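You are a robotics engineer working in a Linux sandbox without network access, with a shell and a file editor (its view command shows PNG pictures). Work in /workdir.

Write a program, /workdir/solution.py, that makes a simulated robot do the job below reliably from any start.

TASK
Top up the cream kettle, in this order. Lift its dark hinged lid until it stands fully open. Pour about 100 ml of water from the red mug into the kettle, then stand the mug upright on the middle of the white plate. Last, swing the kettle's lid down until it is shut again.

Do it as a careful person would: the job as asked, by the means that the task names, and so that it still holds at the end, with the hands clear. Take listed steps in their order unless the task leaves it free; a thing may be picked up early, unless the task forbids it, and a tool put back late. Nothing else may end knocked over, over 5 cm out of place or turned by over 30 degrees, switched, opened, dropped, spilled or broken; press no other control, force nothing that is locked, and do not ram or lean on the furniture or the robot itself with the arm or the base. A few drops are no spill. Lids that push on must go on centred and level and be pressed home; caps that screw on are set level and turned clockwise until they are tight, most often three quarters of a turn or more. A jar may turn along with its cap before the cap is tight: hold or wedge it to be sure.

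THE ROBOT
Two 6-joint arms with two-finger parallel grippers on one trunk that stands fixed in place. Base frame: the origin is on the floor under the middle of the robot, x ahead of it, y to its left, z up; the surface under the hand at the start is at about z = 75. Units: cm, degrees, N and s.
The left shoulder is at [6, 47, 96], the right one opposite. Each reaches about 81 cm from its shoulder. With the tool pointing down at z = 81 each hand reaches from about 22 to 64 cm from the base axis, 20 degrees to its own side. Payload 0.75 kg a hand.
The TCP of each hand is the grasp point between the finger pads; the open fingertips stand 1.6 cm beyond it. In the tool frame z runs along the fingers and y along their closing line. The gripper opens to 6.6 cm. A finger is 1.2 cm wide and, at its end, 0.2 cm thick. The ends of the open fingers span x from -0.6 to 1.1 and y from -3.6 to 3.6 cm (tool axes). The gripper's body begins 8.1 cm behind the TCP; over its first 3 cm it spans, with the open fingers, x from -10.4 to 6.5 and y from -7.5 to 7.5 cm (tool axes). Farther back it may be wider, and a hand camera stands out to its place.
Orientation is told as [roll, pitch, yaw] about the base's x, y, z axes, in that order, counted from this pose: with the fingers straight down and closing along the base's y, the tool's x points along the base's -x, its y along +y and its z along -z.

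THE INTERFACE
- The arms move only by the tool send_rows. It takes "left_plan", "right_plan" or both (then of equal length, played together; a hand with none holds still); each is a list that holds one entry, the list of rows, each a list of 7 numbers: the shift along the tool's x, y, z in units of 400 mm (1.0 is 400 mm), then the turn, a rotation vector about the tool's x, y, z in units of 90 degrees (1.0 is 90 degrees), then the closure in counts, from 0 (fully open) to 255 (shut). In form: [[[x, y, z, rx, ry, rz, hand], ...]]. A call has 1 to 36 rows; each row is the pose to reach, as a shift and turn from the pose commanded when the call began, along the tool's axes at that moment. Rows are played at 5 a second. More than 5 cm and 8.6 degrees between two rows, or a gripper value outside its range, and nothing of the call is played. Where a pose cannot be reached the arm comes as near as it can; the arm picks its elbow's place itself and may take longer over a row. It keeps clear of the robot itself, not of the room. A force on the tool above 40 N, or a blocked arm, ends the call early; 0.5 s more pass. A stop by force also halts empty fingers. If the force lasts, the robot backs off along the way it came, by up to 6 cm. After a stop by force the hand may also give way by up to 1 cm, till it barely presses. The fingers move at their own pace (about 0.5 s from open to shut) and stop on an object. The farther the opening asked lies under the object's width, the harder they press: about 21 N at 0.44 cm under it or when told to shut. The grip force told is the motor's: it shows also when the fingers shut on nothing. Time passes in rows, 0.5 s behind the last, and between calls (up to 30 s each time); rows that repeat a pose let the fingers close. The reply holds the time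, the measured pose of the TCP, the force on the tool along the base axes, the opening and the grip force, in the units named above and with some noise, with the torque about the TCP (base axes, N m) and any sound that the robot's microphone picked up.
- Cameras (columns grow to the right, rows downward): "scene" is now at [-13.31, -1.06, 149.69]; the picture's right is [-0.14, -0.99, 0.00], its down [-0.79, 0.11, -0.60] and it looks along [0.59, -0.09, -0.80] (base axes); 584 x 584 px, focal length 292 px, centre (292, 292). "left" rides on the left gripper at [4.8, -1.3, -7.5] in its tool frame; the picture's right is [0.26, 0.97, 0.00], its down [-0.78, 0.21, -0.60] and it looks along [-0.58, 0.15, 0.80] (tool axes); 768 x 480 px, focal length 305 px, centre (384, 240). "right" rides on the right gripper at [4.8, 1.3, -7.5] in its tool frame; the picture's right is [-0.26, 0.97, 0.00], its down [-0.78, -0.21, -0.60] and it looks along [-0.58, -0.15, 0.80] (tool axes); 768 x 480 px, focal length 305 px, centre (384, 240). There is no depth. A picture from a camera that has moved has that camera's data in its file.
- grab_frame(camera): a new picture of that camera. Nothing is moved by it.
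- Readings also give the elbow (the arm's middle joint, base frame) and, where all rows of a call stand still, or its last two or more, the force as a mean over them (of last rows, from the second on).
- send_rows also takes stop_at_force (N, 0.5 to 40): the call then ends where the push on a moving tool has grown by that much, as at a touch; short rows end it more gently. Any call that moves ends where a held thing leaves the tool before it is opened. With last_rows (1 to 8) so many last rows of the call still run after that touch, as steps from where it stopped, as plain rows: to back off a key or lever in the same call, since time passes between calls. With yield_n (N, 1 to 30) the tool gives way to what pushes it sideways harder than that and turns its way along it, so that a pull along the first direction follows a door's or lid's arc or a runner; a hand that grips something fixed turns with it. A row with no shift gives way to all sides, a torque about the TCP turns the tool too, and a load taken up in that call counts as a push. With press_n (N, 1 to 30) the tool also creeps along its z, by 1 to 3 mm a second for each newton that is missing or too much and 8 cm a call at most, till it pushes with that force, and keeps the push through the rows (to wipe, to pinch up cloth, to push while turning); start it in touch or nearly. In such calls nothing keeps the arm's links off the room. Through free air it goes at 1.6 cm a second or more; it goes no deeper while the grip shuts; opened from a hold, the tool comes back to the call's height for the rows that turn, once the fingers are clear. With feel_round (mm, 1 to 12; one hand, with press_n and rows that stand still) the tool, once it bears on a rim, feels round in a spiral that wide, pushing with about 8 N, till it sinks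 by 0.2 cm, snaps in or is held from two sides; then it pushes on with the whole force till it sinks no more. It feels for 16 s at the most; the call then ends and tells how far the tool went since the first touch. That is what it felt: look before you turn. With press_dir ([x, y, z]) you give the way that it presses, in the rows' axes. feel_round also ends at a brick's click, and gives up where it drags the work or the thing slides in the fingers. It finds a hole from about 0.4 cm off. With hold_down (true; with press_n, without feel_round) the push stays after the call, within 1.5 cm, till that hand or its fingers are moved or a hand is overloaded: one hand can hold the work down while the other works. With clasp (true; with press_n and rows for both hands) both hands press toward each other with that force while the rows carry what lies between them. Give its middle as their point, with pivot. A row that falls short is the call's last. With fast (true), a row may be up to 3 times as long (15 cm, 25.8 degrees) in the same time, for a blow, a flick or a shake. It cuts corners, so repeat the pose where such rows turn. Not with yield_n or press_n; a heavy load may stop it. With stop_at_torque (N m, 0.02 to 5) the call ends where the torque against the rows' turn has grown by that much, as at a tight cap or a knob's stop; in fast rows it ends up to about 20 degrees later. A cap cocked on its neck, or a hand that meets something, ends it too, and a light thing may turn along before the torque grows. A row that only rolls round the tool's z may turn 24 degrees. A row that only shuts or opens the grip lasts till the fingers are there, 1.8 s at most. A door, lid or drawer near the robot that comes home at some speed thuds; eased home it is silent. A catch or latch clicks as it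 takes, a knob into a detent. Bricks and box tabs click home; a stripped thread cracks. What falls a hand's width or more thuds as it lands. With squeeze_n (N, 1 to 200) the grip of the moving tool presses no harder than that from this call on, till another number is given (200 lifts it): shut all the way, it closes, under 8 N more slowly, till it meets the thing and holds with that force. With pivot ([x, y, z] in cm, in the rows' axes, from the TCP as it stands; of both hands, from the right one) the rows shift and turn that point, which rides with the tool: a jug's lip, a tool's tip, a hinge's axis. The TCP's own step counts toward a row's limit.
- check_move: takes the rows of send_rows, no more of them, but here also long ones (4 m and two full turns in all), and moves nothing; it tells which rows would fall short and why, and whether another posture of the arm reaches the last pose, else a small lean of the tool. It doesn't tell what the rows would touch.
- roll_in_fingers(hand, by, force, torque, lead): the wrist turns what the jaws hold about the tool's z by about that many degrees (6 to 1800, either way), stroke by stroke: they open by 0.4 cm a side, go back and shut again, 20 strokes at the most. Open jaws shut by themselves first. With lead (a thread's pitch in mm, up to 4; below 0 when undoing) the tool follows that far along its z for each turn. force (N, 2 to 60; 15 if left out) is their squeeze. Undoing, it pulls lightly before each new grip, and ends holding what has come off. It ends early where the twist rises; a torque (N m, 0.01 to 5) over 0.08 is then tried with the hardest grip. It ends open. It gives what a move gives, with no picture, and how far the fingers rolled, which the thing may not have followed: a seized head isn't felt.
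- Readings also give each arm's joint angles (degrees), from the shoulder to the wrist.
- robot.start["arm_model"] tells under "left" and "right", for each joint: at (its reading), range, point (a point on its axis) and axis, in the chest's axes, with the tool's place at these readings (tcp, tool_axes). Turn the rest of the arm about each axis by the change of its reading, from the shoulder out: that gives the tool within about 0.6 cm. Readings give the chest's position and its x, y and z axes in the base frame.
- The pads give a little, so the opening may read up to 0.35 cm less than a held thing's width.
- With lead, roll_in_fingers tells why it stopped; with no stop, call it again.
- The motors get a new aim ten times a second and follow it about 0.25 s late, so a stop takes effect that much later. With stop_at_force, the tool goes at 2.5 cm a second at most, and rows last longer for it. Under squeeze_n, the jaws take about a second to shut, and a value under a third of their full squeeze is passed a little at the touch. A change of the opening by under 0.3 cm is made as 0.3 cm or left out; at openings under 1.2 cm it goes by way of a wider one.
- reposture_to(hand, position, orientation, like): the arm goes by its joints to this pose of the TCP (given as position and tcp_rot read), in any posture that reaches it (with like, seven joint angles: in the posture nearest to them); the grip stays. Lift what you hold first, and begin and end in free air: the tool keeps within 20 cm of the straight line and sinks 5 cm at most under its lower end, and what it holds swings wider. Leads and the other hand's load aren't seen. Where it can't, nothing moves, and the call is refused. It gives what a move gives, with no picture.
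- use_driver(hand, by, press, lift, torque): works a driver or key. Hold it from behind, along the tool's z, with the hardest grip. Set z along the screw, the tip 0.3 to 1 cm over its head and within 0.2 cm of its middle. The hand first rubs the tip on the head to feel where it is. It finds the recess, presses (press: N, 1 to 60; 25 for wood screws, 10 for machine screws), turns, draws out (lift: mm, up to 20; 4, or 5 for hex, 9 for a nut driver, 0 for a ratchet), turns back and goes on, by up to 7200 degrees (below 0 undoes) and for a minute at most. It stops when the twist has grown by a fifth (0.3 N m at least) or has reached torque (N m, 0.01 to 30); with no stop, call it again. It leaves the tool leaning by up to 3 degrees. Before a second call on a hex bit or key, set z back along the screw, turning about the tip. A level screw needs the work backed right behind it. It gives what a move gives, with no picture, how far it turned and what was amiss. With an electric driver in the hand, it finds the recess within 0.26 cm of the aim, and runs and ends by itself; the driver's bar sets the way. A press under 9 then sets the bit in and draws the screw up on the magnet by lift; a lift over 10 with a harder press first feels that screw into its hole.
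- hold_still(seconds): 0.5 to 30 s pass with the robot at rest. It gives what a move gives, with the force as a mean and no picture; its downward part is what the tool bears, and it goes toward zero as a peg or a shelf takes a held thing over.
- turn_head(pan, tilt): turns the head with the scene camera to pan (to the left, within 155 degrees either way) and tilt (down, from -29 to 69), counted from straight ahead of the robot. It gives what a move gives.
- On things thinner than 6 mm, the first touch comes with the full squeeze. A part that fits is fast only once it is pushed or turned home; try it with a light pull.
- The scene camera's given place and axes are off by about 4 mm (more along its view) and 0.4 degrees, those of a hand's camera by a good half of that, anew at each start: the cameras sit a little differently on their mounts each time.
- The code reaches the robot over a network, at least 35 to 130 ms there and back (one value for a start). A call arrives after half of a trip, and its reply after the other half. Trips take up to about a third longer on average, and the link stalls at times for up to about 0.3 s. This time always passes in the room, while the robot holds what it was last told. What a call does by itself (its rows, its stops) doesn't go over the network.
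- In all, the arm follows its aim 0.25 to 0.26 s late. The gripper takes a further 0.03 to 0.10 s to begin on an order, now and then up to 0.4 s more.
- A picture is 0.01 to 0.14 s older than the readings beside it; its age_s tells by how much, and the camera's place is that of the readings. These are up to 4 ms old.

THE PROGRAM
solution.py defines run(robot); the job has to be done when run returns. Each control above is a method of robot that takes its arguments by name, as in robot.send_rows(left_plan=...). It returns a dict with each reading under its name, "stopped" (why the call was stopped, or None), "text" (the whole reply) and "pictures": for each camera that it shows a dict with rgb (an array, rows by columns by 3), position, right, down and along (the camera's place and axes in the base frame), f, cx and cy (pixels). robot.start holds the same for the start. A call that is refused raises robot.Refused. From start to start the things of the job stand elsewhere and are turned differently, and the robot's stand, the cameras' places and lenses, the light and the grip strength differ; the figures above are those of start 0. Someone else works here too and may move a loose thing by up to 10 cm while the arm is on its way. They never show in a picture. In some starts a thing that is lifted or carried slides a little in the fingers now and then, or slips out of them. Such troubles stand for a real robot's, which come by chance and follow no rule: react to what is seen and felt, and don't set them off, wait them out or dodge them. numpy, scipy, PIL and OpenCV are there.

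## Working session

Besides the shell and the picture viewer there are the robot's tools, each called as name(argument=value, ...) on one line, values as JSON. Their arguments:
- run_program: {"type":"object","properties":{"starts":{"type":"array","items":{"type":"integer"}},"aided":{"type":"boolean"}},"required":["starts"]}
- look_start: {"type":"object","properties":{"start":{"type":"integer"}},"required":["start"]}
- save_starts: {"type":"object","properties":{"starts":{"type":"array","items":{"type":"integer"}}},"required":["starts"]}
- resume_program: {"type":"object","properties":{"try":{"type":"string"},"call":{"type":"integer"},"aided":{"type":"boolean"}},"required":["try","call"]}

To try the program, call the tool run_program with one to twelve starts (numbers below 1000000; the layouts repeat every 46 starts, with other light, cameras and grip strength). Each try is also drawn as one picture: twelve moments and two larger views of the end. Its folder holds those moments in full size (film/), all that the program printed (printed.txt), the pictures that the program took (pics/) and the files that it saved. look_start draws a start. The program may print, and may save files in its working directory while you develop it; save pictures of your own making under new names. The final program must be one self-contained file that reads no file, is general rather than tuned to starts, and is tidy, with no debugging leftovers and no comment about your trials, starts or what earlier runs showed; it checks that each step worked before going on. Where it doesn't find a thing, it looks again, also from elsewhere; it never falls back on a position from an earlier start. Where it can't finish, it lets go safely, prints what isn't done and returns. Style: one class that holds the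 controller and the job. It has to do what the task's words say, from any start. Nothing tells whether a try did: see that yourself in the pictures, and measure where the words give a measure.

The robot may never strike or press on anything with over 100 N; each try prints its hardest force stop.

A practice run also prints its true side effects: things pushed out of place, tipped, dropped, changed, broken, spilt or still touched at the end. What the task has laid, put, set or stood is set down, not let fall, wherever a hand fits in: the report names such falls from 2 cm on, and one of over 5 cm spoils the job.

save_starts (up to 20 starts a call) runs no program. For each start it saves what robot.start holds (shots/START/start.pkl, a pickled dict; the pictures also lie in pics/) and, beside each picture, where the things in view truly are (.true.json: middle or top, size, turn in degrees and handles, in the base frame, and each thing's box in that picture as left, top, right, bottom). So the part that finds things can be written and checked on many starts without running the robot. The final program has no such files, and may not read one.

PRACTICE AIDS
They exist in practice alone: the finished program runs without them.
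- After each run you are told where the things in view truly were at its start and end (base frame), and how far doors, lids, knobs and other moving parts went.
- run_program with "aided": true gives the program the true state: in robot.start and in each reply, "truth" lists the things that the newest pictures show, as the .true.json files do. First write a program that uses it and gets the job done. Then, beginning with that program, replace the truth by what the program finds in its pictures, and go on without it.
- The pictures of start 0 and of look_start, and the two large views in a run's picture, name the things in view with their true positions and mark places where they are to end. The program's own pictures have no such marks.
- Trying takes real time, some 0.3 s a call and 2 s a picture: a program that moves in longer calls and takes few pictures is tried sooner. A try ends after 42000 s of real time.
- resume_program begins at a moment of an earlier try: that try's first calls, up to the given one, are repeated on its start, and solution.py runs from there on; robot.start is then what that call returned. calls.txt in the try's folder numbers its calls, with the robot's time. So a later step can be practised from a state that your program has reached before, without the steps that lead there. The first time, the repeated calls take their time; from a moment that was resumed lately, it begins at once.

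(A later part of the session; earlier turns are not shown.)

```bash
cd /workdir; cat src/a_geom.py src/b_arm.py
```

```text
"""Top up the kettle: open its lid, pour 100 ml from the mug, stand the mug on the plate, shut the lid.

Lengths are in cm and angles in degrees. A pose is a 4 x 4 matrix, and most helpers also take arrays of them.
The frames of the kettle, the mug and the plate lie in the middle of the rim, x toward the handle and z up.
"""
import itertools

import cv2
import numpy as np
from scipy import ndimage, optimize
from scipy.sparse.csgraph import dijkstra
from scipy.spatial import cKDTree
from scipy.spatial.transform import Rotation, Slerp

X, Y, Z = np.eye(3)
POUR_ML = 100.0
TABLE_Z = 75.0

KETTLE_HEIGHT, KETTLE_R, MOUTH_R, SPOUT_REACH = 19.6, 5.85, 5.45, 2.15
LID_R, LID_CUT_X, LID_OPEN, LID_AJAR = 5.93, -4.25, 82.0, 3.0
HINGE, KNOB, KNOB_R = np.array([5.8, 0, 0.3]), np.array([-1.6, 0, 2.6]), 1.25
MUG_HEIGHT, MUG_R, MUG_GLAZE_R, MUG_INNER_R, MUG_DEPTH = 9.5, 3.9, 3.78, 3.4, 8.9
ML_PER_CM = 35.2  # of water standing in the mug
BRIM = 0.1  # how high water stands over the lip before it runs
PLATE_HEIGHT, PLATE_R, PLATE_WELL = 2.2, 10.0, 0.8
DARK, PALE, RED, NOT_RED, WOOD = range(5)


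# ---------------------------------------------------------------- geometry

def length(v):
    return np.linalg.norm(v, axis=-1)


def unit(v):
    return np.asarray(v, float) / length(v)[..., None]


def wrap(angle):
    return (angle + 180.0) % 360.0 - 180.0


def ramp(value, low, high):
    return np.clip((value - low) / (high - low), 0, 1)


def heading(angle):
    a = np.radians(angle)
    return np.stack([np.cos(a), np.sin(a), np.zeros_like(a)], -1)


def bearing(v):
    return np.degrees(np.arctan2(v[..., 1], v[..., 0]))


def shift(direction, distance=1.0):
    vector = np.asarray(distance)[..., None] * direction
    pose = np.tile(np.eye(4), vector.shape[:-1] + (1, 1))
    pose[..., :3, 3] = vector
    return pose


def turn(axis, angle):
    cross = np.pad(np.cross(np.eye(3), axis), (0, 1))
    a = np.radians(angle)[..., None, None]
    return np.eye(4) + np.sin(a) * cross + (1 - np.cos(a)) * cross @ cross


def twist(vector):
    """The turn that a rotation vector stands for."""
    return turn(unit(vector + 1e-12), length(vector))


def twist_of(pose):
    return Rotation.from_matrix(pose[..., :3, :3]).as_rotvec(degrees=True)


def spot(pose):
    return pose[..., :3, 3]


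def attitude(pose):
    return shift(-spot(pose)) @ pose


def yaw_of(pose):
    return bearing(pose[..., :3, 0])


def tilt_of(pose):
    return np.degrees(np.arccos(np.clip(pose[..., 2, 2], -1, 1)))


def upright(position, yaw):
    return shift(position) @ turn(Z, yaw)


def invert(pose):
    return np.linalg.inv(pose)


def place(pose, points):
    return points @ np.swapaxes(pose[..., :3, :3], -1, -2) + spot(pose)[..., None, :]


def paces(poses, step, swing):
    """How far along a path each of its poses lies, in paces of step cm or swing degrees."""
    moves = invert(poses[:-1]) @ poses[1:]
    return np.r_[0, np.cumsum(np.maximum(length(spot(moves)) / step, length(twist_of(moves)) / swing) + 1e-6)]


def resample(poses, marks, wanted):
    wanted = np.clip(wanted, marks[0], marks[-1])
    result = shift(np.column_stack([np.interp(wanted, marks, column) for column in spot(poses).T]))
    result[:, :3, :3] = Slerp(marks, Rotation.from_matrix(poses[:, :3, :3]))(wanted).as_matrix()
    return result


def subdivide(poses, step, swing):
    marks = paces(poses, step, swing)
    return resample(poses, marks, np.linspace(0, marks[-1], int(marks[-1]) + 2))


def eased(poses, pace):
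    """A path cut into runs of at most 36 rows, each of which starts and ends gently."""
    marks = paces(poses, 1.9 * pace, 4.0 * pace)
    runs = int(np.ceil(marks[-1] / 34))
    ease = (1 - np.cos(np.linspace(0, np.pi, int(marks[-1] / runs) + 3)[1:])) / 2
    return [resample(poses, marks, (done + ease) / runs * marks[-1]) for done in range(runs)]


def combinations(*choices):
    return np.array(list(itertools.product(*choices)), float).T


# ---------------------------------------------------------------- shapes, as clouds of surface points

def circle(radius, z=0.0, start=0.0, end=360.0, count=120):
    return radius * heading(np.linspace(start, end, count, endpoint=False)) + z * Z


def polyline(corners, gap):
    corners = np.asarray(corners, float)
    run = np.r_[0, np.cumsum(length(np.diff(corners, axis=0)))]
    at = np.linspace(0, run[-1], int(run[-1] / gap) + 2)
    return np.column_stack([np.interp(at, run, column) for column in corners.T])


def lathe(profile, gap):
    return np.vstack([circle(r, z, count=int(2 * np.pi * r / gap) + 1) for r, z in polyline(profile, gap)])


def tube(corners, radius, gap):
    """A round bar along a line of (x, z) corners."""
    line = polyline([(x, 0, z) for x, z in corners], gap)
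    side = np.cross(unit(np.gradient(line, axis=0)), Y)
    return np.vstack([line + a * side + b * Y for a, b, _ in circle(radius, count=int(2 * np.pi * radius / gap) + 1)])


def box(xs, ys, zs, gap):
    axes = [np.linspace(a, b, int(np.ceil(abs(b - a) / gap)) + 1) for a, b in (xs, ys, zs)]
    points = np.stack(np.meshgrid(*axes), -1).reshape(-1, 3)
    return points[((points == points.min(0)) | (points == points.max(0))).any(1)]


def painted(*parts):
    return np.vstack([p for p, _ in parts]), np.concatenate([np.full(len(p), colour) for p, colour in parts])


def lid_pose(angle):
    """The lid's pose in the kettle's frame."""
    return shift(HINGE) @ turn(Y, angle) @ shift(-HINGE)


def lid_shape(gap):
    dome = lathe([(0, 1.35), (2.5, 1.2), (4.5, 0.8), (LID_R, 0.35), (LID_R, 0.05), (0, 0.05)], gap)
    knob = lathe([(0, 0.45), (0.9, 0.45), (KNOB_R, 0), (0.4, -0.6), (0.4, -1.3)], gap)
    return np.vstack([dome[dome[:, 0] > LID_CUT_X], KNOB + knob])


def with_spout(points):
    """Draws points of the kettle's round wall out into its spout."""
    beak = np.exp(-(bearing(-points) / 20) ** 2) * ramp(points[:, 2], -5, 0)
    return points + SPOUT_REACH * beak[:, None] * heading(bearing(points))


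def kettle_shape(gap, lid_angle=None):
    body = with_spout(lathe([(KETTLE_R, 0), (7.6, -18.0)], gap))
    handle = tube([(6, -1.8), (9.8, -1.4), (11.6, -2.4), (12.4, -4.5), (12.5, -12.5), (11.4, -14.6), (7.5, -15.8)], 1.15, gap)
    parts = [(body, PALE), (lathe([(7.75, -18.2), (7.75, -KETTLE_HEIGHT)], gap), DARK), (handle, DARK)]
    if lid_angle is not None:
        mouth = np.vstack([body[body[:, 2] > -gap / 2] * share for share in np.arange(0.9, 0, -gap / 8)])
        parts += [(mouth, DARK), (place(lid_pose(lid_angle), lid_shape(gap)), DARK)]
    return painted(*parts)


def mug_shape(gap):
    handle = tube([(3.9, -1.7), (5.6, -1.4), (6.7, -2.3), (7.0, -3.8), (6.2, -5.8), (3.9, -7.6)], 0.75, gap)
    return painted((lathe([(MUG_R, -0.2), (MUG_R, -MUG_HEIGHT), (0, -MUG_HEIGHT)], gap), RED), (handle, RED),
                   (lathe([(MUG_GLAZE_R, 0), (0, 0)], gap), NOT_RED))


def plate_shape(gap):
    return painted((lathe([(PLATE_R, 0), (6, PLATE_WELL - PLATE_HEIGHT), (0, PLATE_WELL - PLATE_HEIGHT)], gap), PALE))


def finger_shape(side, opening, gap):
    """One finger in the tool's frame: a wedge that widens from its tip toward the rail."""
    slices = []
    for z in np.r_[np.arange(1.6, -4.2, -gap), np.arange(-4.2, -7.6, -gap)]:
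        t = min(1.0, (1.6 - z) / 5.8)
        slices.append(box((-0.35 - 1.95 * t, 0.85 + 1.5 * t), (0, 0.2 + 2.2 * t), (z, z), gap))
    return (np.vstack(slices) + opening / 2 * Y) * [1, side, 1]


def hand_shape(gap, opening=None):
    """The rail, the motor, the wrist, the camera brackets and, given their opening, the fingers."""
    parts = [box((-3.3, 2), (-7.5, 7.5), (-9.8, -7.5), gap), box((-3.5, 2.5), (-3, 3), (-23, -9.8), gap),
             box((-10.6, -3.5), (-2.6, 2.6), (-13.3, -9.3), gap), box((2, 6.5), (-2.8, 2.8), (-9.2, -7), gap)]
    return np.vstack(parts + [finger_shape(side, opening, gap / 2) for side in (-1, 1) if opening is not None])


# ---------------------------------------------------------------- the arms and the room round them

SHOULDERS = {"left": np.array([6.0, 47.0, 96.0]), "right": np.array([6.0, -47.0, 96.0])}
UPPER_ARM, FOREARM, WRIST_TO_TCP, UPPER_ARM_KINK = 30.585, 30.0, 19.98, 11.24
LOWEST = np.array([-175, -104, 2, -175, 6, -175])  # the wrist is kept bent one way, off its singular pose
HIGHEST = np.array([175, 70, 150, 175, 126, 175])
JOINT_PLAY = np.array([0.18, 1.1, 0.42, 0.35, 0.28, 0.25])  # how far friction holds each joint behind its command
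JOINT_SAG = np.array([0, -1.25, -0.2, 0, 0, 0])  # and how far the outstretched arm's weight does
FULL_OPENING = 6.6
TRUNK_FRONT, TRUNK_TOP = 19.0, 84.0
DOWN, TO_WRIST = turn(Y, 180), shift(Z, -WRIST_TO_TCP)


def joints_of(hand, tool):
    wrist = spot(tool) - WRIST_TO_TCP * tool[..., :3, 2] - SHOULDERS[hand]
    reach = length(wrist)

    def corner(near, far):
        return np.degrees(np.arccos(np.clip((near ** 2 + reach ** 2 - far ** 2) / (2 * near * reach), -1, 1)))

    slope = np.degrees(np.arccos(wrist[..., 2] / reach))
    upper, fore = slope - corner(UPPER_ARM, FOREARM) - UPPER_ARM_KINK, slope + corner(FOREARM, UPPER_ARM)
    rest = turn(Y, -fore) @ turn(Z, -bearing(wrist)) @ tool
    return np.stack([bearing(wrist), upper, fore - upper,
                     bearing(rest[..., :2, 2]), tilt_of(rest), bearing(rest[..., 2, :2] * [-1, 1])], -1)


def tool_of(hand, joints):
    waist, shoulder, elbow, roll, bend, spin = np.moveaxis(joints, -1, 0)
    return (shift(SHOULDERS[hand]) @ turn(Z, waist) @ turn(Y, shoulder + UPPER_ARM_KINK) @ shift(Z, UPPER_ARM)
            @ turn(Y, elbow - UPPER_ARM_KINK) @ shift(Z, FOREARM)
            @ turn(Z, roll) @ turn(Y, bend) @ turn(Z, spin) @ shift(Z, WRIST_TO_TCP))


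def parking(hand):
    outward = 18 * np.sign(SHOULDERS[hand][1])
    return upright(SHOULDERS[hand] + 30 * heading(outward) + 19 * Z, outward) @ DOWN


def unease(margin):
    """The cost of a margin: none from 1 on, and growing without bound as it shrinks to nothing."""
    return np.where(margin > 0, (1 / np.clip(margin, 1e-3, 1) - 1) ** 2, np.inf)


def strain(hand, tools):
    """The cost of poses for being near full stretch, a joint's limit, or the hand meeting its own arm."""
    joints = joints_of(hand, tools)
    forearm = turn(Z, -joints[..., 5]) @ turn(Y, -joints[..., 4])
    bracket = place(np.swapaxes(forearm, -1, -2), np.array([[-10.6, -2.6, 6.7], [-10.6, 2.6, 6.7]]))
    margins = [ramp(joints[..., 2], 39, 58),
               ramp(length((spot(tools) - SHOULDERS[hand])[..., :2]), 13, 21),
               ramp(np.minimum(joints - LOWEST, HIGHEST - joints).min(-1), 0, 16),
               ramp(length(np.maximum(bracket, [-np.inf, -np.inf, 0])).min(-1), 4, 7)]
    return unease(np.array(margins)).sum(0)


def crowding(hand, tools, room, body, wanted):
    """The cost of poses for bringing a cloud or the forearm nearer than wanted to the things, the table or the trunk."""
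    points = place(tools, body)
    trunk = np.hypot(np.maximum(points[..., 0] - TRUNK_FRONT, 0), np.maximum(points[..., 2] - TRUNK_TOP, 0))
    gaps = np.min([room.query(points, distance_upper_bound=wanted)[0], points[..., 2] - TABLE_Z, trunk], 0)
    straight = tool_of(hand, joints_of(hand, tools) * [1, 1, 1, 0, 0, 0])
    forearm = place(straight, np.outer(WRIST_TO_TCP + np.arange(0, FOREARM, 3), -Z))
    arm_gaps = room.query(forearm, distance_upper_bound=wanted + 3)[0] - 3
    return unease(ramp(np.minimum(gaps.min(-1), arm_gaps.min(-1)), 0.8, wanted))


def waypoints(start, goal, rng, mug_in_tool):
    """The wrist's poses at two ends, then just behind and above each of them, then scattered between them."""
    count, tools = 160, np.array([start, goal])
    ends = tools @ TO_WRIST
    like = attitude(resample(ends, [0, 1], rng.uniform(-0.5, 1.5, count)))
    like[::2] = DOWN if mug_in_tool is None else turn(Z, yaw_of(like[::2] @ mug_in_tool)) @ attitude(invert(mug_in_tool))
    spin = turn(Z, rng.uniform(-180, 180, count) * rng.choice([0, 0.3, 1], count))
    places = spot(resample(ends, [0, 1], rng.uniform(0, 1, count))) + rng.normal([0, 0, 4], 6, (count, 3))
    return np.concatenate([ends, ends @ shift(Z, -8), shift(Z, 8) @ ends, shift(places) @ spin @ like])


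def route(hand, start, goal, room, body, rng, mug_in_tool):
    """The legs of a clear path between two poses through random waypoints, if any; a held mug is kept from tipping.

    However crowded an end is, the hand may leave or enter it along the fingers or straight up and down.
    """
    nodes = waypoints(start, goal, rng, mug_in_tool)
    nodes = nodes[(np.arange(len(nodes)) < 6) | (strain(hand, nodes @ invert(TO_WRIST)) < 2)]
    joints = joints_of(hand, nodes @ invert(TO_WRIST))
    costs = length((joints[:, None] - joints) * [1, 1, 0.6, 0.3, 0.4, 0.2]) + 3

    def leg(a, b):
        return subdivide(nodes[[a, b]], 1.5, 4) @ invert(TO_WRIST)

    def hardship(a, b):
        tools = leg(a, b)
        if np.abs(np.diff(joints_of(hand, tools), axis=0)).max() > 30:
            return np.inf
        each = crowding(hand, tools, room, body, 5.0)
        if (a, b) in ((0, 2), (0, 4), (3, 1), (5, 1)):
            each = np.minimum(each, 10)
        each += strain(hand, tools)
        if mug_in_tool is not None:
            tilts = tilt_of(tools @ mug_in_tool)
            each += np.where(tilts > 5 + tilt_of([start, goal] @ mug_in_tool).max(), np.inf, tilts / 30)
        from_ends = [length(spot(tools) - spot(end)) + length(twist_of(invert(end) @ tools)) / 4 for end in (start, goal)]
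        return 4 * np.where(np.minimum(*from_ends) < 3, np.minimum(each, 10), each).sum()

    judged = set()
    while True:
        total, before = dijkstra(costs, indices=0, return_predecessors=True)
        if total[1] > 2000:
            return None
        legs = [(before[1], 1)]
        while legs[0][0]:
            legs.insert(0, (before[legs[0][0]], legs[0][0]))
        if judged.issuperset(legs):
            return [leg(a, b) for a, b in legs]
        for a, b in set(legs) - judged:
            costs[a, b] = costs[b, a] = costs[a, b] + hardship(a, b)
            judged.update([(a, b), (b, a)])
```

```bash
cd /workdir; cat src/d_plan.py
```

```text
# ---------------------------------------------------------------- grips and paths

PAD = np.array([0.2, 0, 0.7])
RIM_DEPTH = 1.7
TOO_COSTLY = 25.0
BACK = shift(Z, -4.5)  # in the tool's frame
OUT_OF_SPOUT = shift(np.array([-2.7, 0, 3.6]))  # in the kettle's frame
PRY_OPENING, KNOB_OPENING, FORK_OPENING, RIM_OPENING = 2.0, 4.6, 5.6, 3.2


def path_strain(hand, paths):
    """The worst strain along each path; a path on which a joint would have to go the other way round is ruled out."""
    jumps = np.abs(np.diff(joints_of(hand, paths), axis=-2)).max((-1, -2))
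    return np.where(jumps < 100, strain(hand, paths).max(-1), np.inf)


def cheapest(costs, further_cost):
    """The index and total of the cheapest choice; further costs are worked out only while they can matter."""
    best = 0, np.inf
    for index in np.argsort(costs):
        if costs[index] >= min(best[1], TOO_COSTLY):
            break
        best = min(best, (index, costs[index] + further_cost(index)), key=lambda choice: choice[1])
    return best


def knob_grip(lid_angle, swivel, lean_shut, lean_open):
    """The tool on the lid's knob, in the kettle's frame; the knob may pivot between the pads as the lid rises."""
    lean = lean_shut + (lean_open - lean_shut) * ramp(lid_angle, 0, LID_OPEN)
    return lid_pose(lid_angle) @ shift(KNOB) @ turn(Z, swivel) @ DOWN @ turn(Y, lean) @ shift(-PAD)


def plan_knob(hand, kettle):
    """The cost of swinging the lid by its knob, and the best (swivel, lean_shut, lean_open) for it."""
    leans = range(-50, 51, 10)
    grips = combinations(range(0, 360, 10), leans, leans)
    paths = kettle @ knob_grip(np.linspace(0, LID_OPEN + 6, 8), *grips[..., None])
    paths = np.concatenate([paths[:, :1] @ BACK, paths, paths[:, -1:] @ BACK], 1)
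    pivoting = np.abs(grips[2] - grips[1])
    costs = path_strain(hand, paths) + (pivoting / 45) ** 2 + ((grips[1] - 10) / 45) ** 2 + (grips[2] / 55) ** 4
    room, body = cKDTree(place(kettle, kettle_shape(0.7)[0])), hand_shape(2.0)
    index, cost = cheapest(costs, lambda i: crowding(hand, paths[i], room, body, 4.0).max())
    return cost, grips[:, index]


def pry_grip(swivel, side, lean):
    """The fingertips between the kettle's rim and the lid's knob, in the kettle's frame, set to spread the two apart."""
    return (shift(KNOB) @ turn(Z, swivel) @ shift(np.array([-2.6, 0, -1.6])) @ turn(Y, 142) @ turn(Z, 90 * side)
            @ turn(Y, lean) @ shift(np.array([-PAD[0], 0, -0.85])))


def plan_pry(hand, kettle):
    """The cost of prying the lid off its catch, and the best grip for it."""
    swivel, side, lean = combinations(range(-30, 31, 5), (-1, 1), range(-65, 66, 5))
    grips = pry_grip(swivel, side, lean)
    costs = path_strain(hand, kettle @ np.stack([OUT_OF_SPOUT @ grips, grips], 1))
    costs += (swivel / 20) ** 2 + (lean / 35) ** 2 + (lean / 55) ** 8
    return costs.min(), grips[costs.argmin()]


def plan_press(hand, kettle):
    """The cost of setting the shut fingertips on the lid beside its knob, and the best pose for it."""
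    beside, swivel, lean = combinations((-2.4, 2.4), range(0, 360, 15), range(-40, 41, 10))
    touches = (shift(np.array([-3.0, 0, 1.0])) @ shift(Y, beside) @ turn(Z, swivel) @ DOWN @ turn(Y, lean)
               @ shift(np.array([-PAD[0], 0, -1.6])))
    paths = kettle @ np.stack([touches @ BACK, touches], 1)
    costs = (path_strain(hand, paths) + (lean / 30) ** 2 + ramp(joints_of(hand, paths[:, 1])[:, 2], 90, 50)
             + crowding(hand, paths[:, 1], cKDTree(place(kettle, KNOB[None])), hand_shape(1.0, 0), 2.0))
    return costs.min(), touches[costs.argmin()]


def fork_path(side, shutting):
    """The open fingers astride the lid's front edge, in the kettle's frame: the lower one goes in at the spout.

    Each stage gives the lid's angle, the lower fingertip's x and z in the lid's frame, and the fingers' slope. To
    shut the lid the fork sits deeper, so that the upper finger draws it over.
    """
    gap = [(LID_AJAR, -8.5, 4.3, 55), (LID_AJAR, -5.4, 0.4, 55), (LID_AJAR, -3.7, -1.2, 55), (14, -2.2, -1.5, 50)]
    if shutting:
        stages = (gap + [(45, -1.6, -0.5, 50), (LID_OPEN, 1.0, -0.9, 55), (LID_OPEN, -6.5, -2.2, 55)])[::-1]
    else:
        stages = gap + [(45, -1.6, 0, 42), (LID_OPEN + 2, -2.0, 0, 35), (LID_OPEN, -5.0, -3.5, 35)]
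    angle, x, z, slope = ndimage.zoom(np.array(stages, float), ((6 * len(stages) - 5) / len(stages), 1), order=1).T
    tips = spot(lid_pose(angle) @ shift(X, x) @ shift(Z, z))
    return (shift(tips) @ turn(Y, 90 + slope) @ shift(np.array([-FORK_OPENING / 2, 0, -1.6])) @ turn(Z, 90 * side)
            @ shift(X, -PAD[0]))


def plan_fork(hand, kettle, shutting):
    """The cost of swinging the lid with the open fingers, and the best path for it."""
    paths = np.array([fork_path(side, shutting) for side in (-1, 1)])
    costs = path_strain(hand, kettle @ paths) + 2.5
    return costs.min(), paths[costs.argmin()]


def rim_grip(azimuth, side, lean):
    """The tool pinching the mug's wall, in the mug's frame; a positive lean brings the camera over the mug."""
    return (turn(Z, azimuth) @ shift(np.array([(MUG_R + MUG_INNER_R) / 2, 0, -RIM_DEPTH])) @ turn(Z, 90 * side)
            @ DOWN @ turn(Y, lean) @ shift(X, -PAD[0]))


def rim_grips(hand, mug, room):
    """Grips all round a standing mug, and what each costs."""
    azimuth, side, lean = combinations(range(60, 301, 30), (-1, 1), (-28, -14, 0, 12))
    grips = rim_grip(azimuth, side, lean)
    paths = mug @ np.stack([shift(Z, 6) @ grips, grips], 1)
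    return grips, path_strain(hand, paths) + crowding(hand, paths, room, hand_shape(2.0), 4.5).max(1) + (lean / 30) ** 2


def kept_at(tilt):
    """How much water stays in the mug at a tilt."""
    across = (np.arange(200) - 99.5) / 100 * MUG_INNER_R
    slope = np.radians(tilt)[..., None]
    depths = np.maximum(MUG_DEPTH + BRIM / np.cos(slope) - (MUG_INNER_R + across) * np.tan(slope), 0)
    return ML_PER_CM * np.average(depths, -1, np.sqrt(MUG_INNER_R ** 2 - across ** 2))


def pouring_tilts(volume, keep):
    """Five tilts: one that is safe for carrying, then from just short of the first water on till keep is left."""
    tilts = np.arange(89.0, -1, -1)
    brimming, last = np.interp([volume, keep], kept_at(tilts), tilts)
    ready = min(brimming - 9, 55)
    return np.r_[ready - 18, np.linspace(ready, last, 4)]


def pouring(hand, kettle, tilts, aim, lip, least_height, drawn_back):
    """The mug tipping toward a heading over the point of its rim at the azimuth lip, which stays over the kettle.

    At the first tilts, before water comes, it keeps back a little and may be drawn toward the shoulder.
    """
    slope, dry = np.radians(np.maximum(tilts, 30)), ramp(tilts, tilts[0] + 17, tilts[0])
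    past_middle, off_lid = 0.6 - 3 * dry, np.interp(least_height, [6.5, 12.5], [2, 0.5]) * np.sin(np.radians(aim))
    height = np.maximum((MOUTH_R + past_middle) / np.tan(slope) + 2.4 / np.sin(slope), least_height)
    return (shift(unit(SHOULDERS[hand] - spot(kettle)), drawn_back * dry) @ kettle @ turn(Z, aim) @ shift(X, past_middle)
            @ shift(Y, off_lid) @ shift(Z, height) @ turn(Y, tilts) @ shift(X, -MUG_R) @ turn(Z, -lip))


def plan_pour(hand, kettle, mug, grip, tilts, room):
    """The cost of pouring from a mug with a grip, and the best (aim, lip, least_height, drawn_back) for it."""
    ways = combinations(range(0, 360, 10), range(75, 286, 15), (3.5, 6.5, 9.5, 12.5, 15.5), (0, 6))
    askew = np.abs(wrap(ways[1] - bearing(-spot(grip))))
    ways, askew = ways[:, askew < 95], askew[askew < 95]
    paths = pouring(hand, kettle, tilts, *ways[..., None]) @ grip
    costs = (path_strain(hand, paths) + (askew / 90) ** 2 + (ways[2] - 3.5) / 4 + ways[3] / 20
             + np.abs(joints_of(hand, paths[:, 0]) - joints_of(hand, mug @ grip)).max(1) / 300)
    body = np.vstack([hand_shape(2.5, 0.5), place(invert(grip), mug_shape(1.6)[0])])
    index, cost = cheapest(costs, lambda i: crowding(hand, paths[i], room, body, 3.0).max())
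    return cost, ways[:, index]


def plan_take(hand, kettle, mug, tilts, room):
    """The cost of taking a standing mug and pouring from it, and the best grip for both."""
    grips, costs = rim_grips(hand, mug, room)
    index, cost = cheapest(costs, lambda i: plan_pour(hand, kettle, mug, grips[i], tilts, room)[0])
    return cost, grips[index]


def plan_carry(hand, mug, goal, room):
    """The cost of carrying a standing mug to a goal, and the best grip for it."""
    grips, costs = rim_grips(hand, mug, room)
    costs += rim_grips(hand, goal, room)[1] + np.abs(joints_of(hand, goal @ grips) - joints_of(hand, mug @ grips)).max(1) / 200
    return costs.min(), grips[costs.argmin()]


def best_plan(plans, purpose):
    """The cheapest of some (cost, ...) plans, without its cost."""
    cost, *plan = min(plans, key=lambda plan: plan[0])
    if cost >= TOO_COSTLY:
        raise RuntimeError(f"no arm reaches well enough to {purpose}")
    return plan


def viewpoints(hand, name, thing, camera_in_tool, room, count):
    """Tool poses from which the hand camera sees a thing well, with the wrist in postures as unlike as can be."""
    slants = (22, 30, 38) if name == "mug" else (10, 25, 40, 55)
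    around, slant, distance, roll, higher, aside = combinations(range(0, 360, 20), slants, (16, 19, 24), range(0, 360, 30),
                                                                (0, 10, 20), (-22, 0, 22))
    cameras = (thing @ turn(Z, around) @ turn(Y, slant) @ shift(Z, distance) @ DOWN @ turn(Z, roll)
               @ turn(Y, aside) @ turn(X, -higher))
    tools = cameras @ invert(camera_in_tool)
    sight_lines = np.linspace(spot(cameras), spot(thing), 14)[:-3]
    costs = (strain(hand, tools) + np.abs(distance - 19) / 7 + np.abs(higher - 10) / 16 + np.abs(aside) / 35
             + ramp(slant, 40, 70) + unease(ramp(room.query(sight_lines, distance_upper_bound=3)[0].min(0), 0.8, 2)))
    if name == "kettle":  # from over the handle, the knob hides the spout
        costs += 0.5 * ramp(slant * np.cos(np.radians(around)), 20, 35)
    for limit in (0.4, 1, 1.6, 2.5, 5):
        good = costs < limit
        good[good] = costs[good] + crowding(hand, tools[good], room, hand_shape(2.5, FULL_OPENING), 6.0) < limit
        if good.sum() > 3 * (count - 1):
            break
    tools = tools[good]
    if len(tools) < count:
        raise RuntimeError(f"the {hand} hand can't get a look")
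    postures = joints_of(hand, tools) * [0, 0, 0, 1, 1.5, 0.4]
    chosen = [length(postures - postures.mean(0)).argmin()]
    while len(chosen) < count:
        chosen.append(length(postures[:, None] - postures[chosen]).min(1).argmax())
    return tools[sorted(chosen, key=lambda index: postures[index, 5])]


def fit_offsets(hand, joints, seen_from_tool, guess):
    """The joints' zero errors and the camera's shift that make sightings of a standing thing agree, and the misses."""
    def sightings(x):
        return tool_of(hand, joints + x[:6]) @ shift(x[6:]) @ seen_from_tool

    def residuals(x):
        poses = sightings(x)
        middle, yaws = spot(poses).mean(0), wrap(yaw_of(poses) - yaw_of(guess))
        return np.r_[(spot(poses) - middle).ravel() / 0.15, (middle - spot(guess)) / [1.0, 1.0, 0.1],
                     np.degrees(poses[:, :2, 2]).ravel() / 3, yaws / 8, x / [2.5, 0.7, 0.7, 4, 2, 2.5, 0.25, 0.25, 0.3]]

    x = optimize.least_squares(residuals, np.zeros(9), loss="soft_l1").x
    return x[:6], x[6:], length(spot(sightings(x)) - np.median(spot(sightings(x)), 0))
```

```bash
cd /workdir; cat src/c_vision.py
```

```text
# ---------------------------------------------------------------- pictures

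def project(view, points):
    """Pixel places (column, row) of points; the middle of the first pixel is (0, 0)."""
    ray = np.asarray(points) - view["position"]
    scale = view["f"] / np.maximum(ray @ view["along"], 0.3)
    return np.stack([view["cx"] - 0.5 + ray @ view["right"] * scale, view["cy"] - 0.5 + ray @ view["down"] * scale], -1)


def sample(image, pixels):
    """Values of a one-channel image at pixel places, NaN outside it."""
    return ndimage.map_coordinates(image, [pixels[..., 1], pixels[..., 0]], order=1, cval=np.nan)


def level_grid(centre, half, cell):
    steps = np.arange(-half, half + cell / 2, cell)
    return centre + steps[:, None, None] * X + steps[None, :, None] * Y


def colour_maps(view):
    """How much of each of the five colours every pixel has, with the wooden table as the reference."""
    rgb = view["rgb"].astype(np.float32)
    table = project(view, level_grid(np.array([50, 0, TABLE_Z]), 40, 1.0)).reshape(-1, 2)
    seen = np.column_stack([sample(rgb[..., k], table) for k in range(3)])
    wood = seen[seen[:, 0] > 1.25 * seen[:, 2] + 8]
    if len(wood) > 50:
        rgb *= np.array([185, 148, 100], np.float32) / np.median(wood, 0)
    r, g, b = rgb.transpose(2, 0, 1)
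    grey = 1 - ramp((r - b) / (r + b + 20), 0.1, 0.22)
    red = ramp((r - g) / (r + g + 20), 0.17, 0.33)
    light = ramp(g, 85, 125)
    return np.stack([(1 - light) * np.maximum(grey, 1 - ramp(r, 50, 90)) * (1 - red), light * grey, red, 1 - red,
                     (1 - grey) * (1 - red) * ramp(r, 50, 90)])


def render(view, points):
    """The indices of a cloud's points that are the nearest in their pixels."""
    pixels = np.rint(project(view, points)).astype(int)
    order = np.argsort(points @ view["along"])
    _, first = np.unique(pixels[order, 0] * 100003 + pixels[order, 1], return_index=True)
    return order[first]


def agreement(view, maps, points, colours):
    """The share of the points (last but one axis) that show their colour."""
    pixels = project(view, points)
    total = sum(np.nan_to_num(sample(maps[c], pixels[..., colours == c, :])).sum(-1) for c in np.unique(colours))
    return total / len(colours)


def outline_share(view, points, colours):
    """The share of a painted cloud's outline along which the picture has an edge."""
    shown = render(view, points)
    pixels = np.rint(project(view, points[shown])).astype(int)
    corner = pixels.min(0) - 6
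    mask = np.zeros((pixels.max(0) - corner + 7)[::-1], np.uint8)
    mask[pixels[:, 1] - corner[1], pixels[:, 0] - corner[0]] = 1
    mask = cv2.morphologyEx(mask, cv2.MORPH_CLOSE, np.ones((3, 3), np.uint8))
    rows, columns = np.nonzero(mask > cv2.erode(mask, np.ones((3, 3), np.uint8)))
    down, right = np.gradient(ndimage.gaussian_filter(mask.astype(float), 1.5))
    normals = unit(np.column_stack([right[rows, columns], down[rows, columns]]) + 1e-9)
    probes = np.column_stack([columns, rows]) + corner
    step = [np.nan_to_num(sample(c, probes + 1.5 * normals) - sample(c, probes - 1.5 * normals))
            for c in np.log(view["rgb"].astype(np.float32) + 20).transpose(2, 0, 1)]
    return ramp(np.abs(step).max(0), 0.08, 0.25).mean()


def match_shape(view, maps, shape, position, yaws):
    """Slides and turns an upright shape near a place till it covers most of its colours."""
    points, colours = shape

    def slide(start, yaw, half, cell):
        turned = place(turn(Z, yaw), points)
        shown = render(view, start + turned)
        places = level_grid(start, half, cell).reshape(-1, 3)
        shares = agreement(view, maps, places[:, None] + turned[shown], colours[shown])
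        return {"score": (shares.max() - 0.25) * len(shown), "share": shares.max(), "at": places[shares.argmax()], "yaw": yaw}

    def best_of(start, some_yaws, half, cell):
        return max((slide(start, yaw, half, cell) for yaw in some_yaws), key=lambda found: found["score"])

    best = best_of(slide(position, yaws[0], 3.0, 0.6)["at"], yaws, 1.0, 0.5)
    if len(yaws) > 1:
        best = best_of(best["at"], best["yaw"] + np.arange(-8, 9, 2), 0.6, 0.2)
    best = slide(best["at"], best["yaw"], 0.5, 0.1)
    pose = upright(best["at"], best["yaw"])
    return {"pose": pose, "score": best["score"], "quality": best["share"] * outline_share(view, place(pose, points), colours)}


def likely_places(view, maps, shape, height, ring, count):
    """Places on the table where the picture shows the round part of a shape and little of its colour beside it."""
    points, colours = shape
    places = level_grid(np.array([50, 0, TABLE_Z + height]), 62, 1.0)[25:92]
    middle = places[33, 62]
    shown = render(view, middle + points)
    shown = shown[np.hypot(points[shown, 0], points[shown, 1]) < ring - 1.5]
    shown = shown[::len(shown) // 150 + 1]
    score = np.min([agreement(view, maps, places[:, :, None] + points[part], colours[part])
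                    for part in (shown[colours[shown] == c] for c in np.unique(colours[shown]))], 0)
    around = circle(ring, count=24)
    score -= 0.5 * agreement(view, maps, places[:, :, None] + around, np.full(24, colours[shown].min()))
    peaks = np.argwhere(score == ndimage.maximum_filter(score, 9))
    return [places[i, j] for i, j in sorted(peaks, key=lambda ij: -score[ij[0], ij[1]])[:count]]


def find_shape(view, maps, shape, height, ring, yaws):
    """The best match for an upright shape anywhere on the table."""
    matches = [match_shape(view, maps, shape, position, yaws) for position in likely_places(view, maps, shape, height, ring, 4)]
    return max(matches, key=lambda match: match["quality"])


def find_things(view):
    """The matches for those of the kettle, the mug and the plate that a picture of the head camera shows."""
    maps, all_round = colour_maps(view), range(0, 360, 10)
    kettle = find_shape(view, maps, kettle_shape(0.22, 0.0), KETTLE_HEIGHT, 9.5, all_round)
    mug = find_shape(view, maps, mug_shape(0.18), MUG_HEIGHT, 6.5, all_round)
    maps[PALE, silhouette(view, place(mug["pose"], mug_shape(1.0)[0]), 1)] = 0.8
    plate = find_shape(view, maps, plate_shape(0.22), PLATE_HEIGHT, 11.6, [0])
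    if length((spot(mug["pose"]) - spot(plate["pose"]))[:2]) < PLATE_R:
        ray = view["position"] - spot(mug["pose"])
        mug["pose"] = shift(ray, PLATE_WELL / ray[2]) @ mug["pose"]
    return {name: match for name, match, least in (("kettle", kettle, 0.45), ("mug", mug, 0.4), ("plate", plate, 0.5))
            if match["quality"] > least}


def silhouette(view, points, margin):
    """The pixels that a convex cloud covers."""
    mask = np.zeros(view["rgb"].shape[:2], np.uint8)
    cv2.fillConvexPoly(mask, cv2.convexHull(project(view, points).astype(np.int32)), 1)
    return cv2.dilate(mask, np.ones((2 * margin + 1,) * 2, np.uint8)) > 0


def finger_mask(view, tool, opening):
    """Where a hand camera sees its own fingers."""
    fingers = [finger_shape(side, opening, 0.6) for side in (-1, 1)]
    return np.any([silhouette(view, place(tool, finger[(finger[:, 2] > back) & (finger[:, 2] < front)]), 10)
                   for finger in fingers for back, front in ((-4.3, 2), (-7, -4.1))], 0)


def brightness(view):
    """A picture in which the lid is dark against the kettle and the table."""
    image = np.log(view["rgb"].astype(np.float32) + 15) @ np.float32([1.3, 0, -0.75])
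    return np.where(view["hidden"], np.nan, cv2.GaussianBlur(image, (0, 0), 0.8))


def warmth(view):
    """A picture in which white glaze is dark against the mug's red and the table."""
    image = np.log(view["rgb"].astype(np.float32) + 15) @ np.float32([1.2, -0.6, -0.6])
    return np.where(view["hidden"], np.nan, cv2.GaussianBlur(image, (0, 0), 0.8))


def edge(points, sign=1.0):
    """An edge along points that run anticlockwise from above; sign 1: the feature grows outward, 0: either way."""
    return np.column_stack([points, unit(np.gradient(points, axis=0)), np.full(len(points), sign)])


def search_edges(view, feature, edges, pose, reach, scales):
    """Moves a level outline over the picture, by scales nearer and farther too; gives the poses that meet most edges."""
    cell, half, span = 0.15, 80, int(reach / 0.15)
    plan = sample(feature, project(view, level_grid(spot(pose), (span + half) * cell, cell)))
    slopes = [np.nan_to_num(s) for s in np.gradient(cv2.GaussianBlur(plan, (0, 0), 1.2))]
    slopes = [s - cv2.GaussianBlur(s, (0, 0), 3.0) for s in slopes]
    slopes = [np.float32(s / (np.hypot(*slopes) + 0.025)) for s in slopes]
    points = place(attitude(pose), edges[:, :3])
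    outward = np.cross(place(attitude(pose), edges[:, 3:6]), Z) * edges[:, 6:]
    scores = np.zeros((len(scales), 2 * span + 1, 2 * span + 1))
    for score, scale in zip(scores, scales):
        for slope, part in zip(slopes, outward.T):
            kernel = np.zeros((2 * half + 1,) * 2, np.float32)
            np.add.at(kernel, tuple((np.rint(points[:, :2] * scale / cell).astype(int) + half).T), part)
            score += cv2.filter2D(slope, -1, kernel)[half:-half, half:-half]
    peaks = np.argwhere(scores == ndimage.maximum_filter(scores, (5, 7, 7)))
    poses = []
    for layer, *cells in peaks[np.argsort(-scores[tuple(peaks.T)])[:5]]:
        seen = spot(pose) + np.r_[(np.array(cells) - span) * cell, 0]
        poses.append(shift(view["position"] + (seen - view["position"]) / scales[layer]) @ attitude(pose))
    return poses


def fit_edges(view, feature, edges, pose, leeway, widths=(0.6, 0.35, 0.2, 0.12)):
    """Draws a pose onto the picture's edges, searching ever narrower bands.

    leeway tells how freely it may shift and turn. Returns the pose and the share of the edges in view that were met.
    """
    def posed(change):
        return pose @ shift(change[:3]) @ twist(change[3:])

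    def misses(change):
        return ((project(view, place(posed(change), edges[:, :3])) - found) * normals).sum(1)

    def residuals(change):
        miss = misses(change) / (band / 5)
        return np.r_[weight * np.sign(miss) * band / 5 * np.sqrt(np.log1p(miss ** 2)), 3 * change / leeway]

    change = np.zeros(6)
    for width in widths:
        now = posed(change)
        pixels = project(view, place(now, edges[:, :3]))
        along = unit(project(view, place(now, edges[:, :3] + 0.01 * edges[:, 3:6])) - pixels)
        normals = np.column_stack([-along[:, 1], along[:, 0]])
        band = max(3.0, width * view["f"] / length(spot(now) - view["position"]))
        steps = np.arange(-band, band + 0.01, 0.25)
        probes = pixels[:, None] + steps[:, None] * normals[:, None]
        rise = np.nan_to_num(sample(feature, probes + normals[:, None]) - sample(feature, probes - normals[:, None]))
        rise = ndimage.gaussian_filter(rise, (0.6, 1.5))
        rise = np.where(edges[:, 6:] == 0, np.abs(rise), rise * edges[:, 6:])
        found = pixels + steps[rise.argmax(1), None] * normals
        weight = ramp(rise.max(1), 0.025, 0.08)
        change = optimize.least_squares(residuals, change, max_nfev=25).x
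    in_view = max(np.isfinite(sample(feature, pixels)).sum(), 0.3 * len(edges))
    return posed(change), np.sum(weight * (np.abs(misses(change)) < max(1.5, band / 3))) / in_view


def best_fit(fits):
    return max(fits, key=lambda fit: fit[1])


def handle_turn(view, mug):
    """How far the mug's handle is turned from where its pose has it."""
    points = mug_shape(0.5)[0]
    body = silhouette(view, place(mug, points[points[:, 0] <= MUG_R]), 4)
    red, green = view["rgb"].astype(np.float32).transpose(2, 0, 1)[:2]
    evidence = np.where(body | view["hidden"], 0, ramp((red - green) / (red + green + 20), 0.13, 0.26) - 0.4)
    turns = np.arange(-180, 180, 3.0)
    scores = np.nan_to_num(sample(evidence, project(view, place(mug @ turn(Z, turns), points[points[:, 0] > 5])))).mean(1)
    return turns[np.argmax(ndimage.gaussian_filter1d(scores, 1, mode="wrap") - np.abs(turns) / 2000)]


def water_depth(view, mug):
    """How far under the rim the far inner wall of a standing mug turns from warm white to the water's blue."""
    depths = np.arange(1.0, MUG_DEPTH + 0.6, 0.02)
    far_side = bearing(-spot(invert(mug) @ view["pose"]))
    wall = MUG_INNER_R * heading(far_side + np.arange(-45, 45)) - depths[:, None, None] * Z
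    tint = sample(np.log(view["rgb"] + 8.0) @ [1, -0.5, -0.5], project(view, place(mug, wall)))
    change = ndimage.gaussian_filter1d(np.nan_to_num(tint), 5, 0, order=1, mode="nearest")
    change -= ndimage.gaussian_filter1d(change, 20, 0, mode="nearest")
    return depths[np.median(ndimage.uniform_filter1d(change, 10, 1), 1).argmin()]


def bare_share(view, maps, points):
    """The share of the points (last but one axis) at which a picture shows the bare table."""
    return agreement(view, maps, points, np.full(points.shape[-2], WOOD))


def lid_edges(eye, angle):
    """The lowered lid's edges as they show from a place in the kettle's frame."""
    sides = np.vstack([edge(circle(LID_R, 0.3, start, start + 110, 50)) for start in (22, -132)])
    sides[np.sum((eye - sides[:, :3])[:, :2] * sides[:, :2], 1) > 0, 2] = 0
    sides[:, :3] = place(lid_pose(angle), sides[:, :3])
    cut = place(lid_pose(angle), polyline([(LID_CUT_X, 3.6, 0.4), (LID_CUT_X, -3.6, 0.4)], 0.2))
    front = np.vstack([edge(with_spout(circle(MOUTH_R, 0, 148, 214, 36))), edge(cut, 0)])
    edges = np.vstack([sides, front[eye[0] - front[:, 0] < 0.9 * eye[2]]])
    return edges[length(np.cross(KNOB - eye, unit(edges[:, :3] - eye))) > KNOB_R]


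def mug_edges(eye):
    """The mug's rim and, as they show from a place beside it in its frame, its flanks and foot."""
    if length(eye[:2]) < MUG_R + 0.8:
        return MUG_RIM
    half = np.degrees(np.arccos(MUG_R / length(eye[:2])))
    foot = circle(MUG_R, 0.4 - MUG_HEIGHT, bearing(eye) - half, bearing(eye) + half)
    return np.vstack([MUG_RIM, edge(polyline([foot[0] + 8 * Z, *foot, foot[-1] + 8 * Z], 0.5), -1)])


def fit_hold(view, tool, mug_in_tool):
    """The held mug's pose in the tool's frame, however far it has slid, and how credible that is."""
    image = warmth(view)

    def refine(mug, widths):
        edges = mug_edges(spot(invert(tool @ mug) @ view["pose"]))
        edges = np.column_stack([place(mug, edges[:, :3]), place(attitude(mug), edges[:, 3:6]), edges[:, 6]])
        moved, share = fit_edges(view, image, edges, tool, IN_HAND, widths)
        mug = invert(tool) @ moved @ mug
        return mug, share - ramp(length(twist_of(mug @ invert(mug_in_tool))), 12, 100)

    best = refine(mug_in_tool, (0.35, 0.18, 0.1))
    for down, aside in itertools.product((0, 1.5, 3, -1), (0, 1, -1)):
        if best[1] < 0.8:
            rough = refine(shift(np.array([aside, 0, down])) @ mug_in_tool, (1.2, 0.7, 0.35))[0]
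            best = best_fit([best, refine(rough, (0.35, 0.18, 0.1))])
    return best


def mouth_is_open(view, kettle):
    """Whether the kettle's far rim shows as a thin pale line over its black inner wall; a lowered lid hides both."""
    blue = np.where(view["hidden"], np.nan, np.log(view["rgb"][..., 2] + 15.0))
    outward = circle(1, 0, -130, 130)
    outward = outward[outward @ spot(invert(kettle) @ view["pose"]) < 1]
    across = sample(blue, project(view, place(kettle, np.arange(4.4, 7.0, 0.05)[:, None, None] * outward)))
    inner, rim, outer = across[:-18], across[9:-9], across[18:]
    line = np.nan_to_num(ramp(rim - inner, 0.6, 1.0) * ramp(rim - outer, 0, 0.15)).max(0)
    return np.sum(line[np.isfinite(rim).all(0)] - 0.5) > 0


MUG_RIM, PLATE_RIM = edge(circle(MUG_GLAZE_R)), edge(circle(PLATE_R))
MOUTH_RIM = edge(with_spout(circle(MOUTH_R, 0, 20, 340)))
LOOSE, STANDING, IN_HAND = np.array([[9, 9, 9, 6, 6, 10], [9, 9, 0.3, 0.7, 0.7, 10], [1, 0.15, 1, 8, 30, 10]])
```

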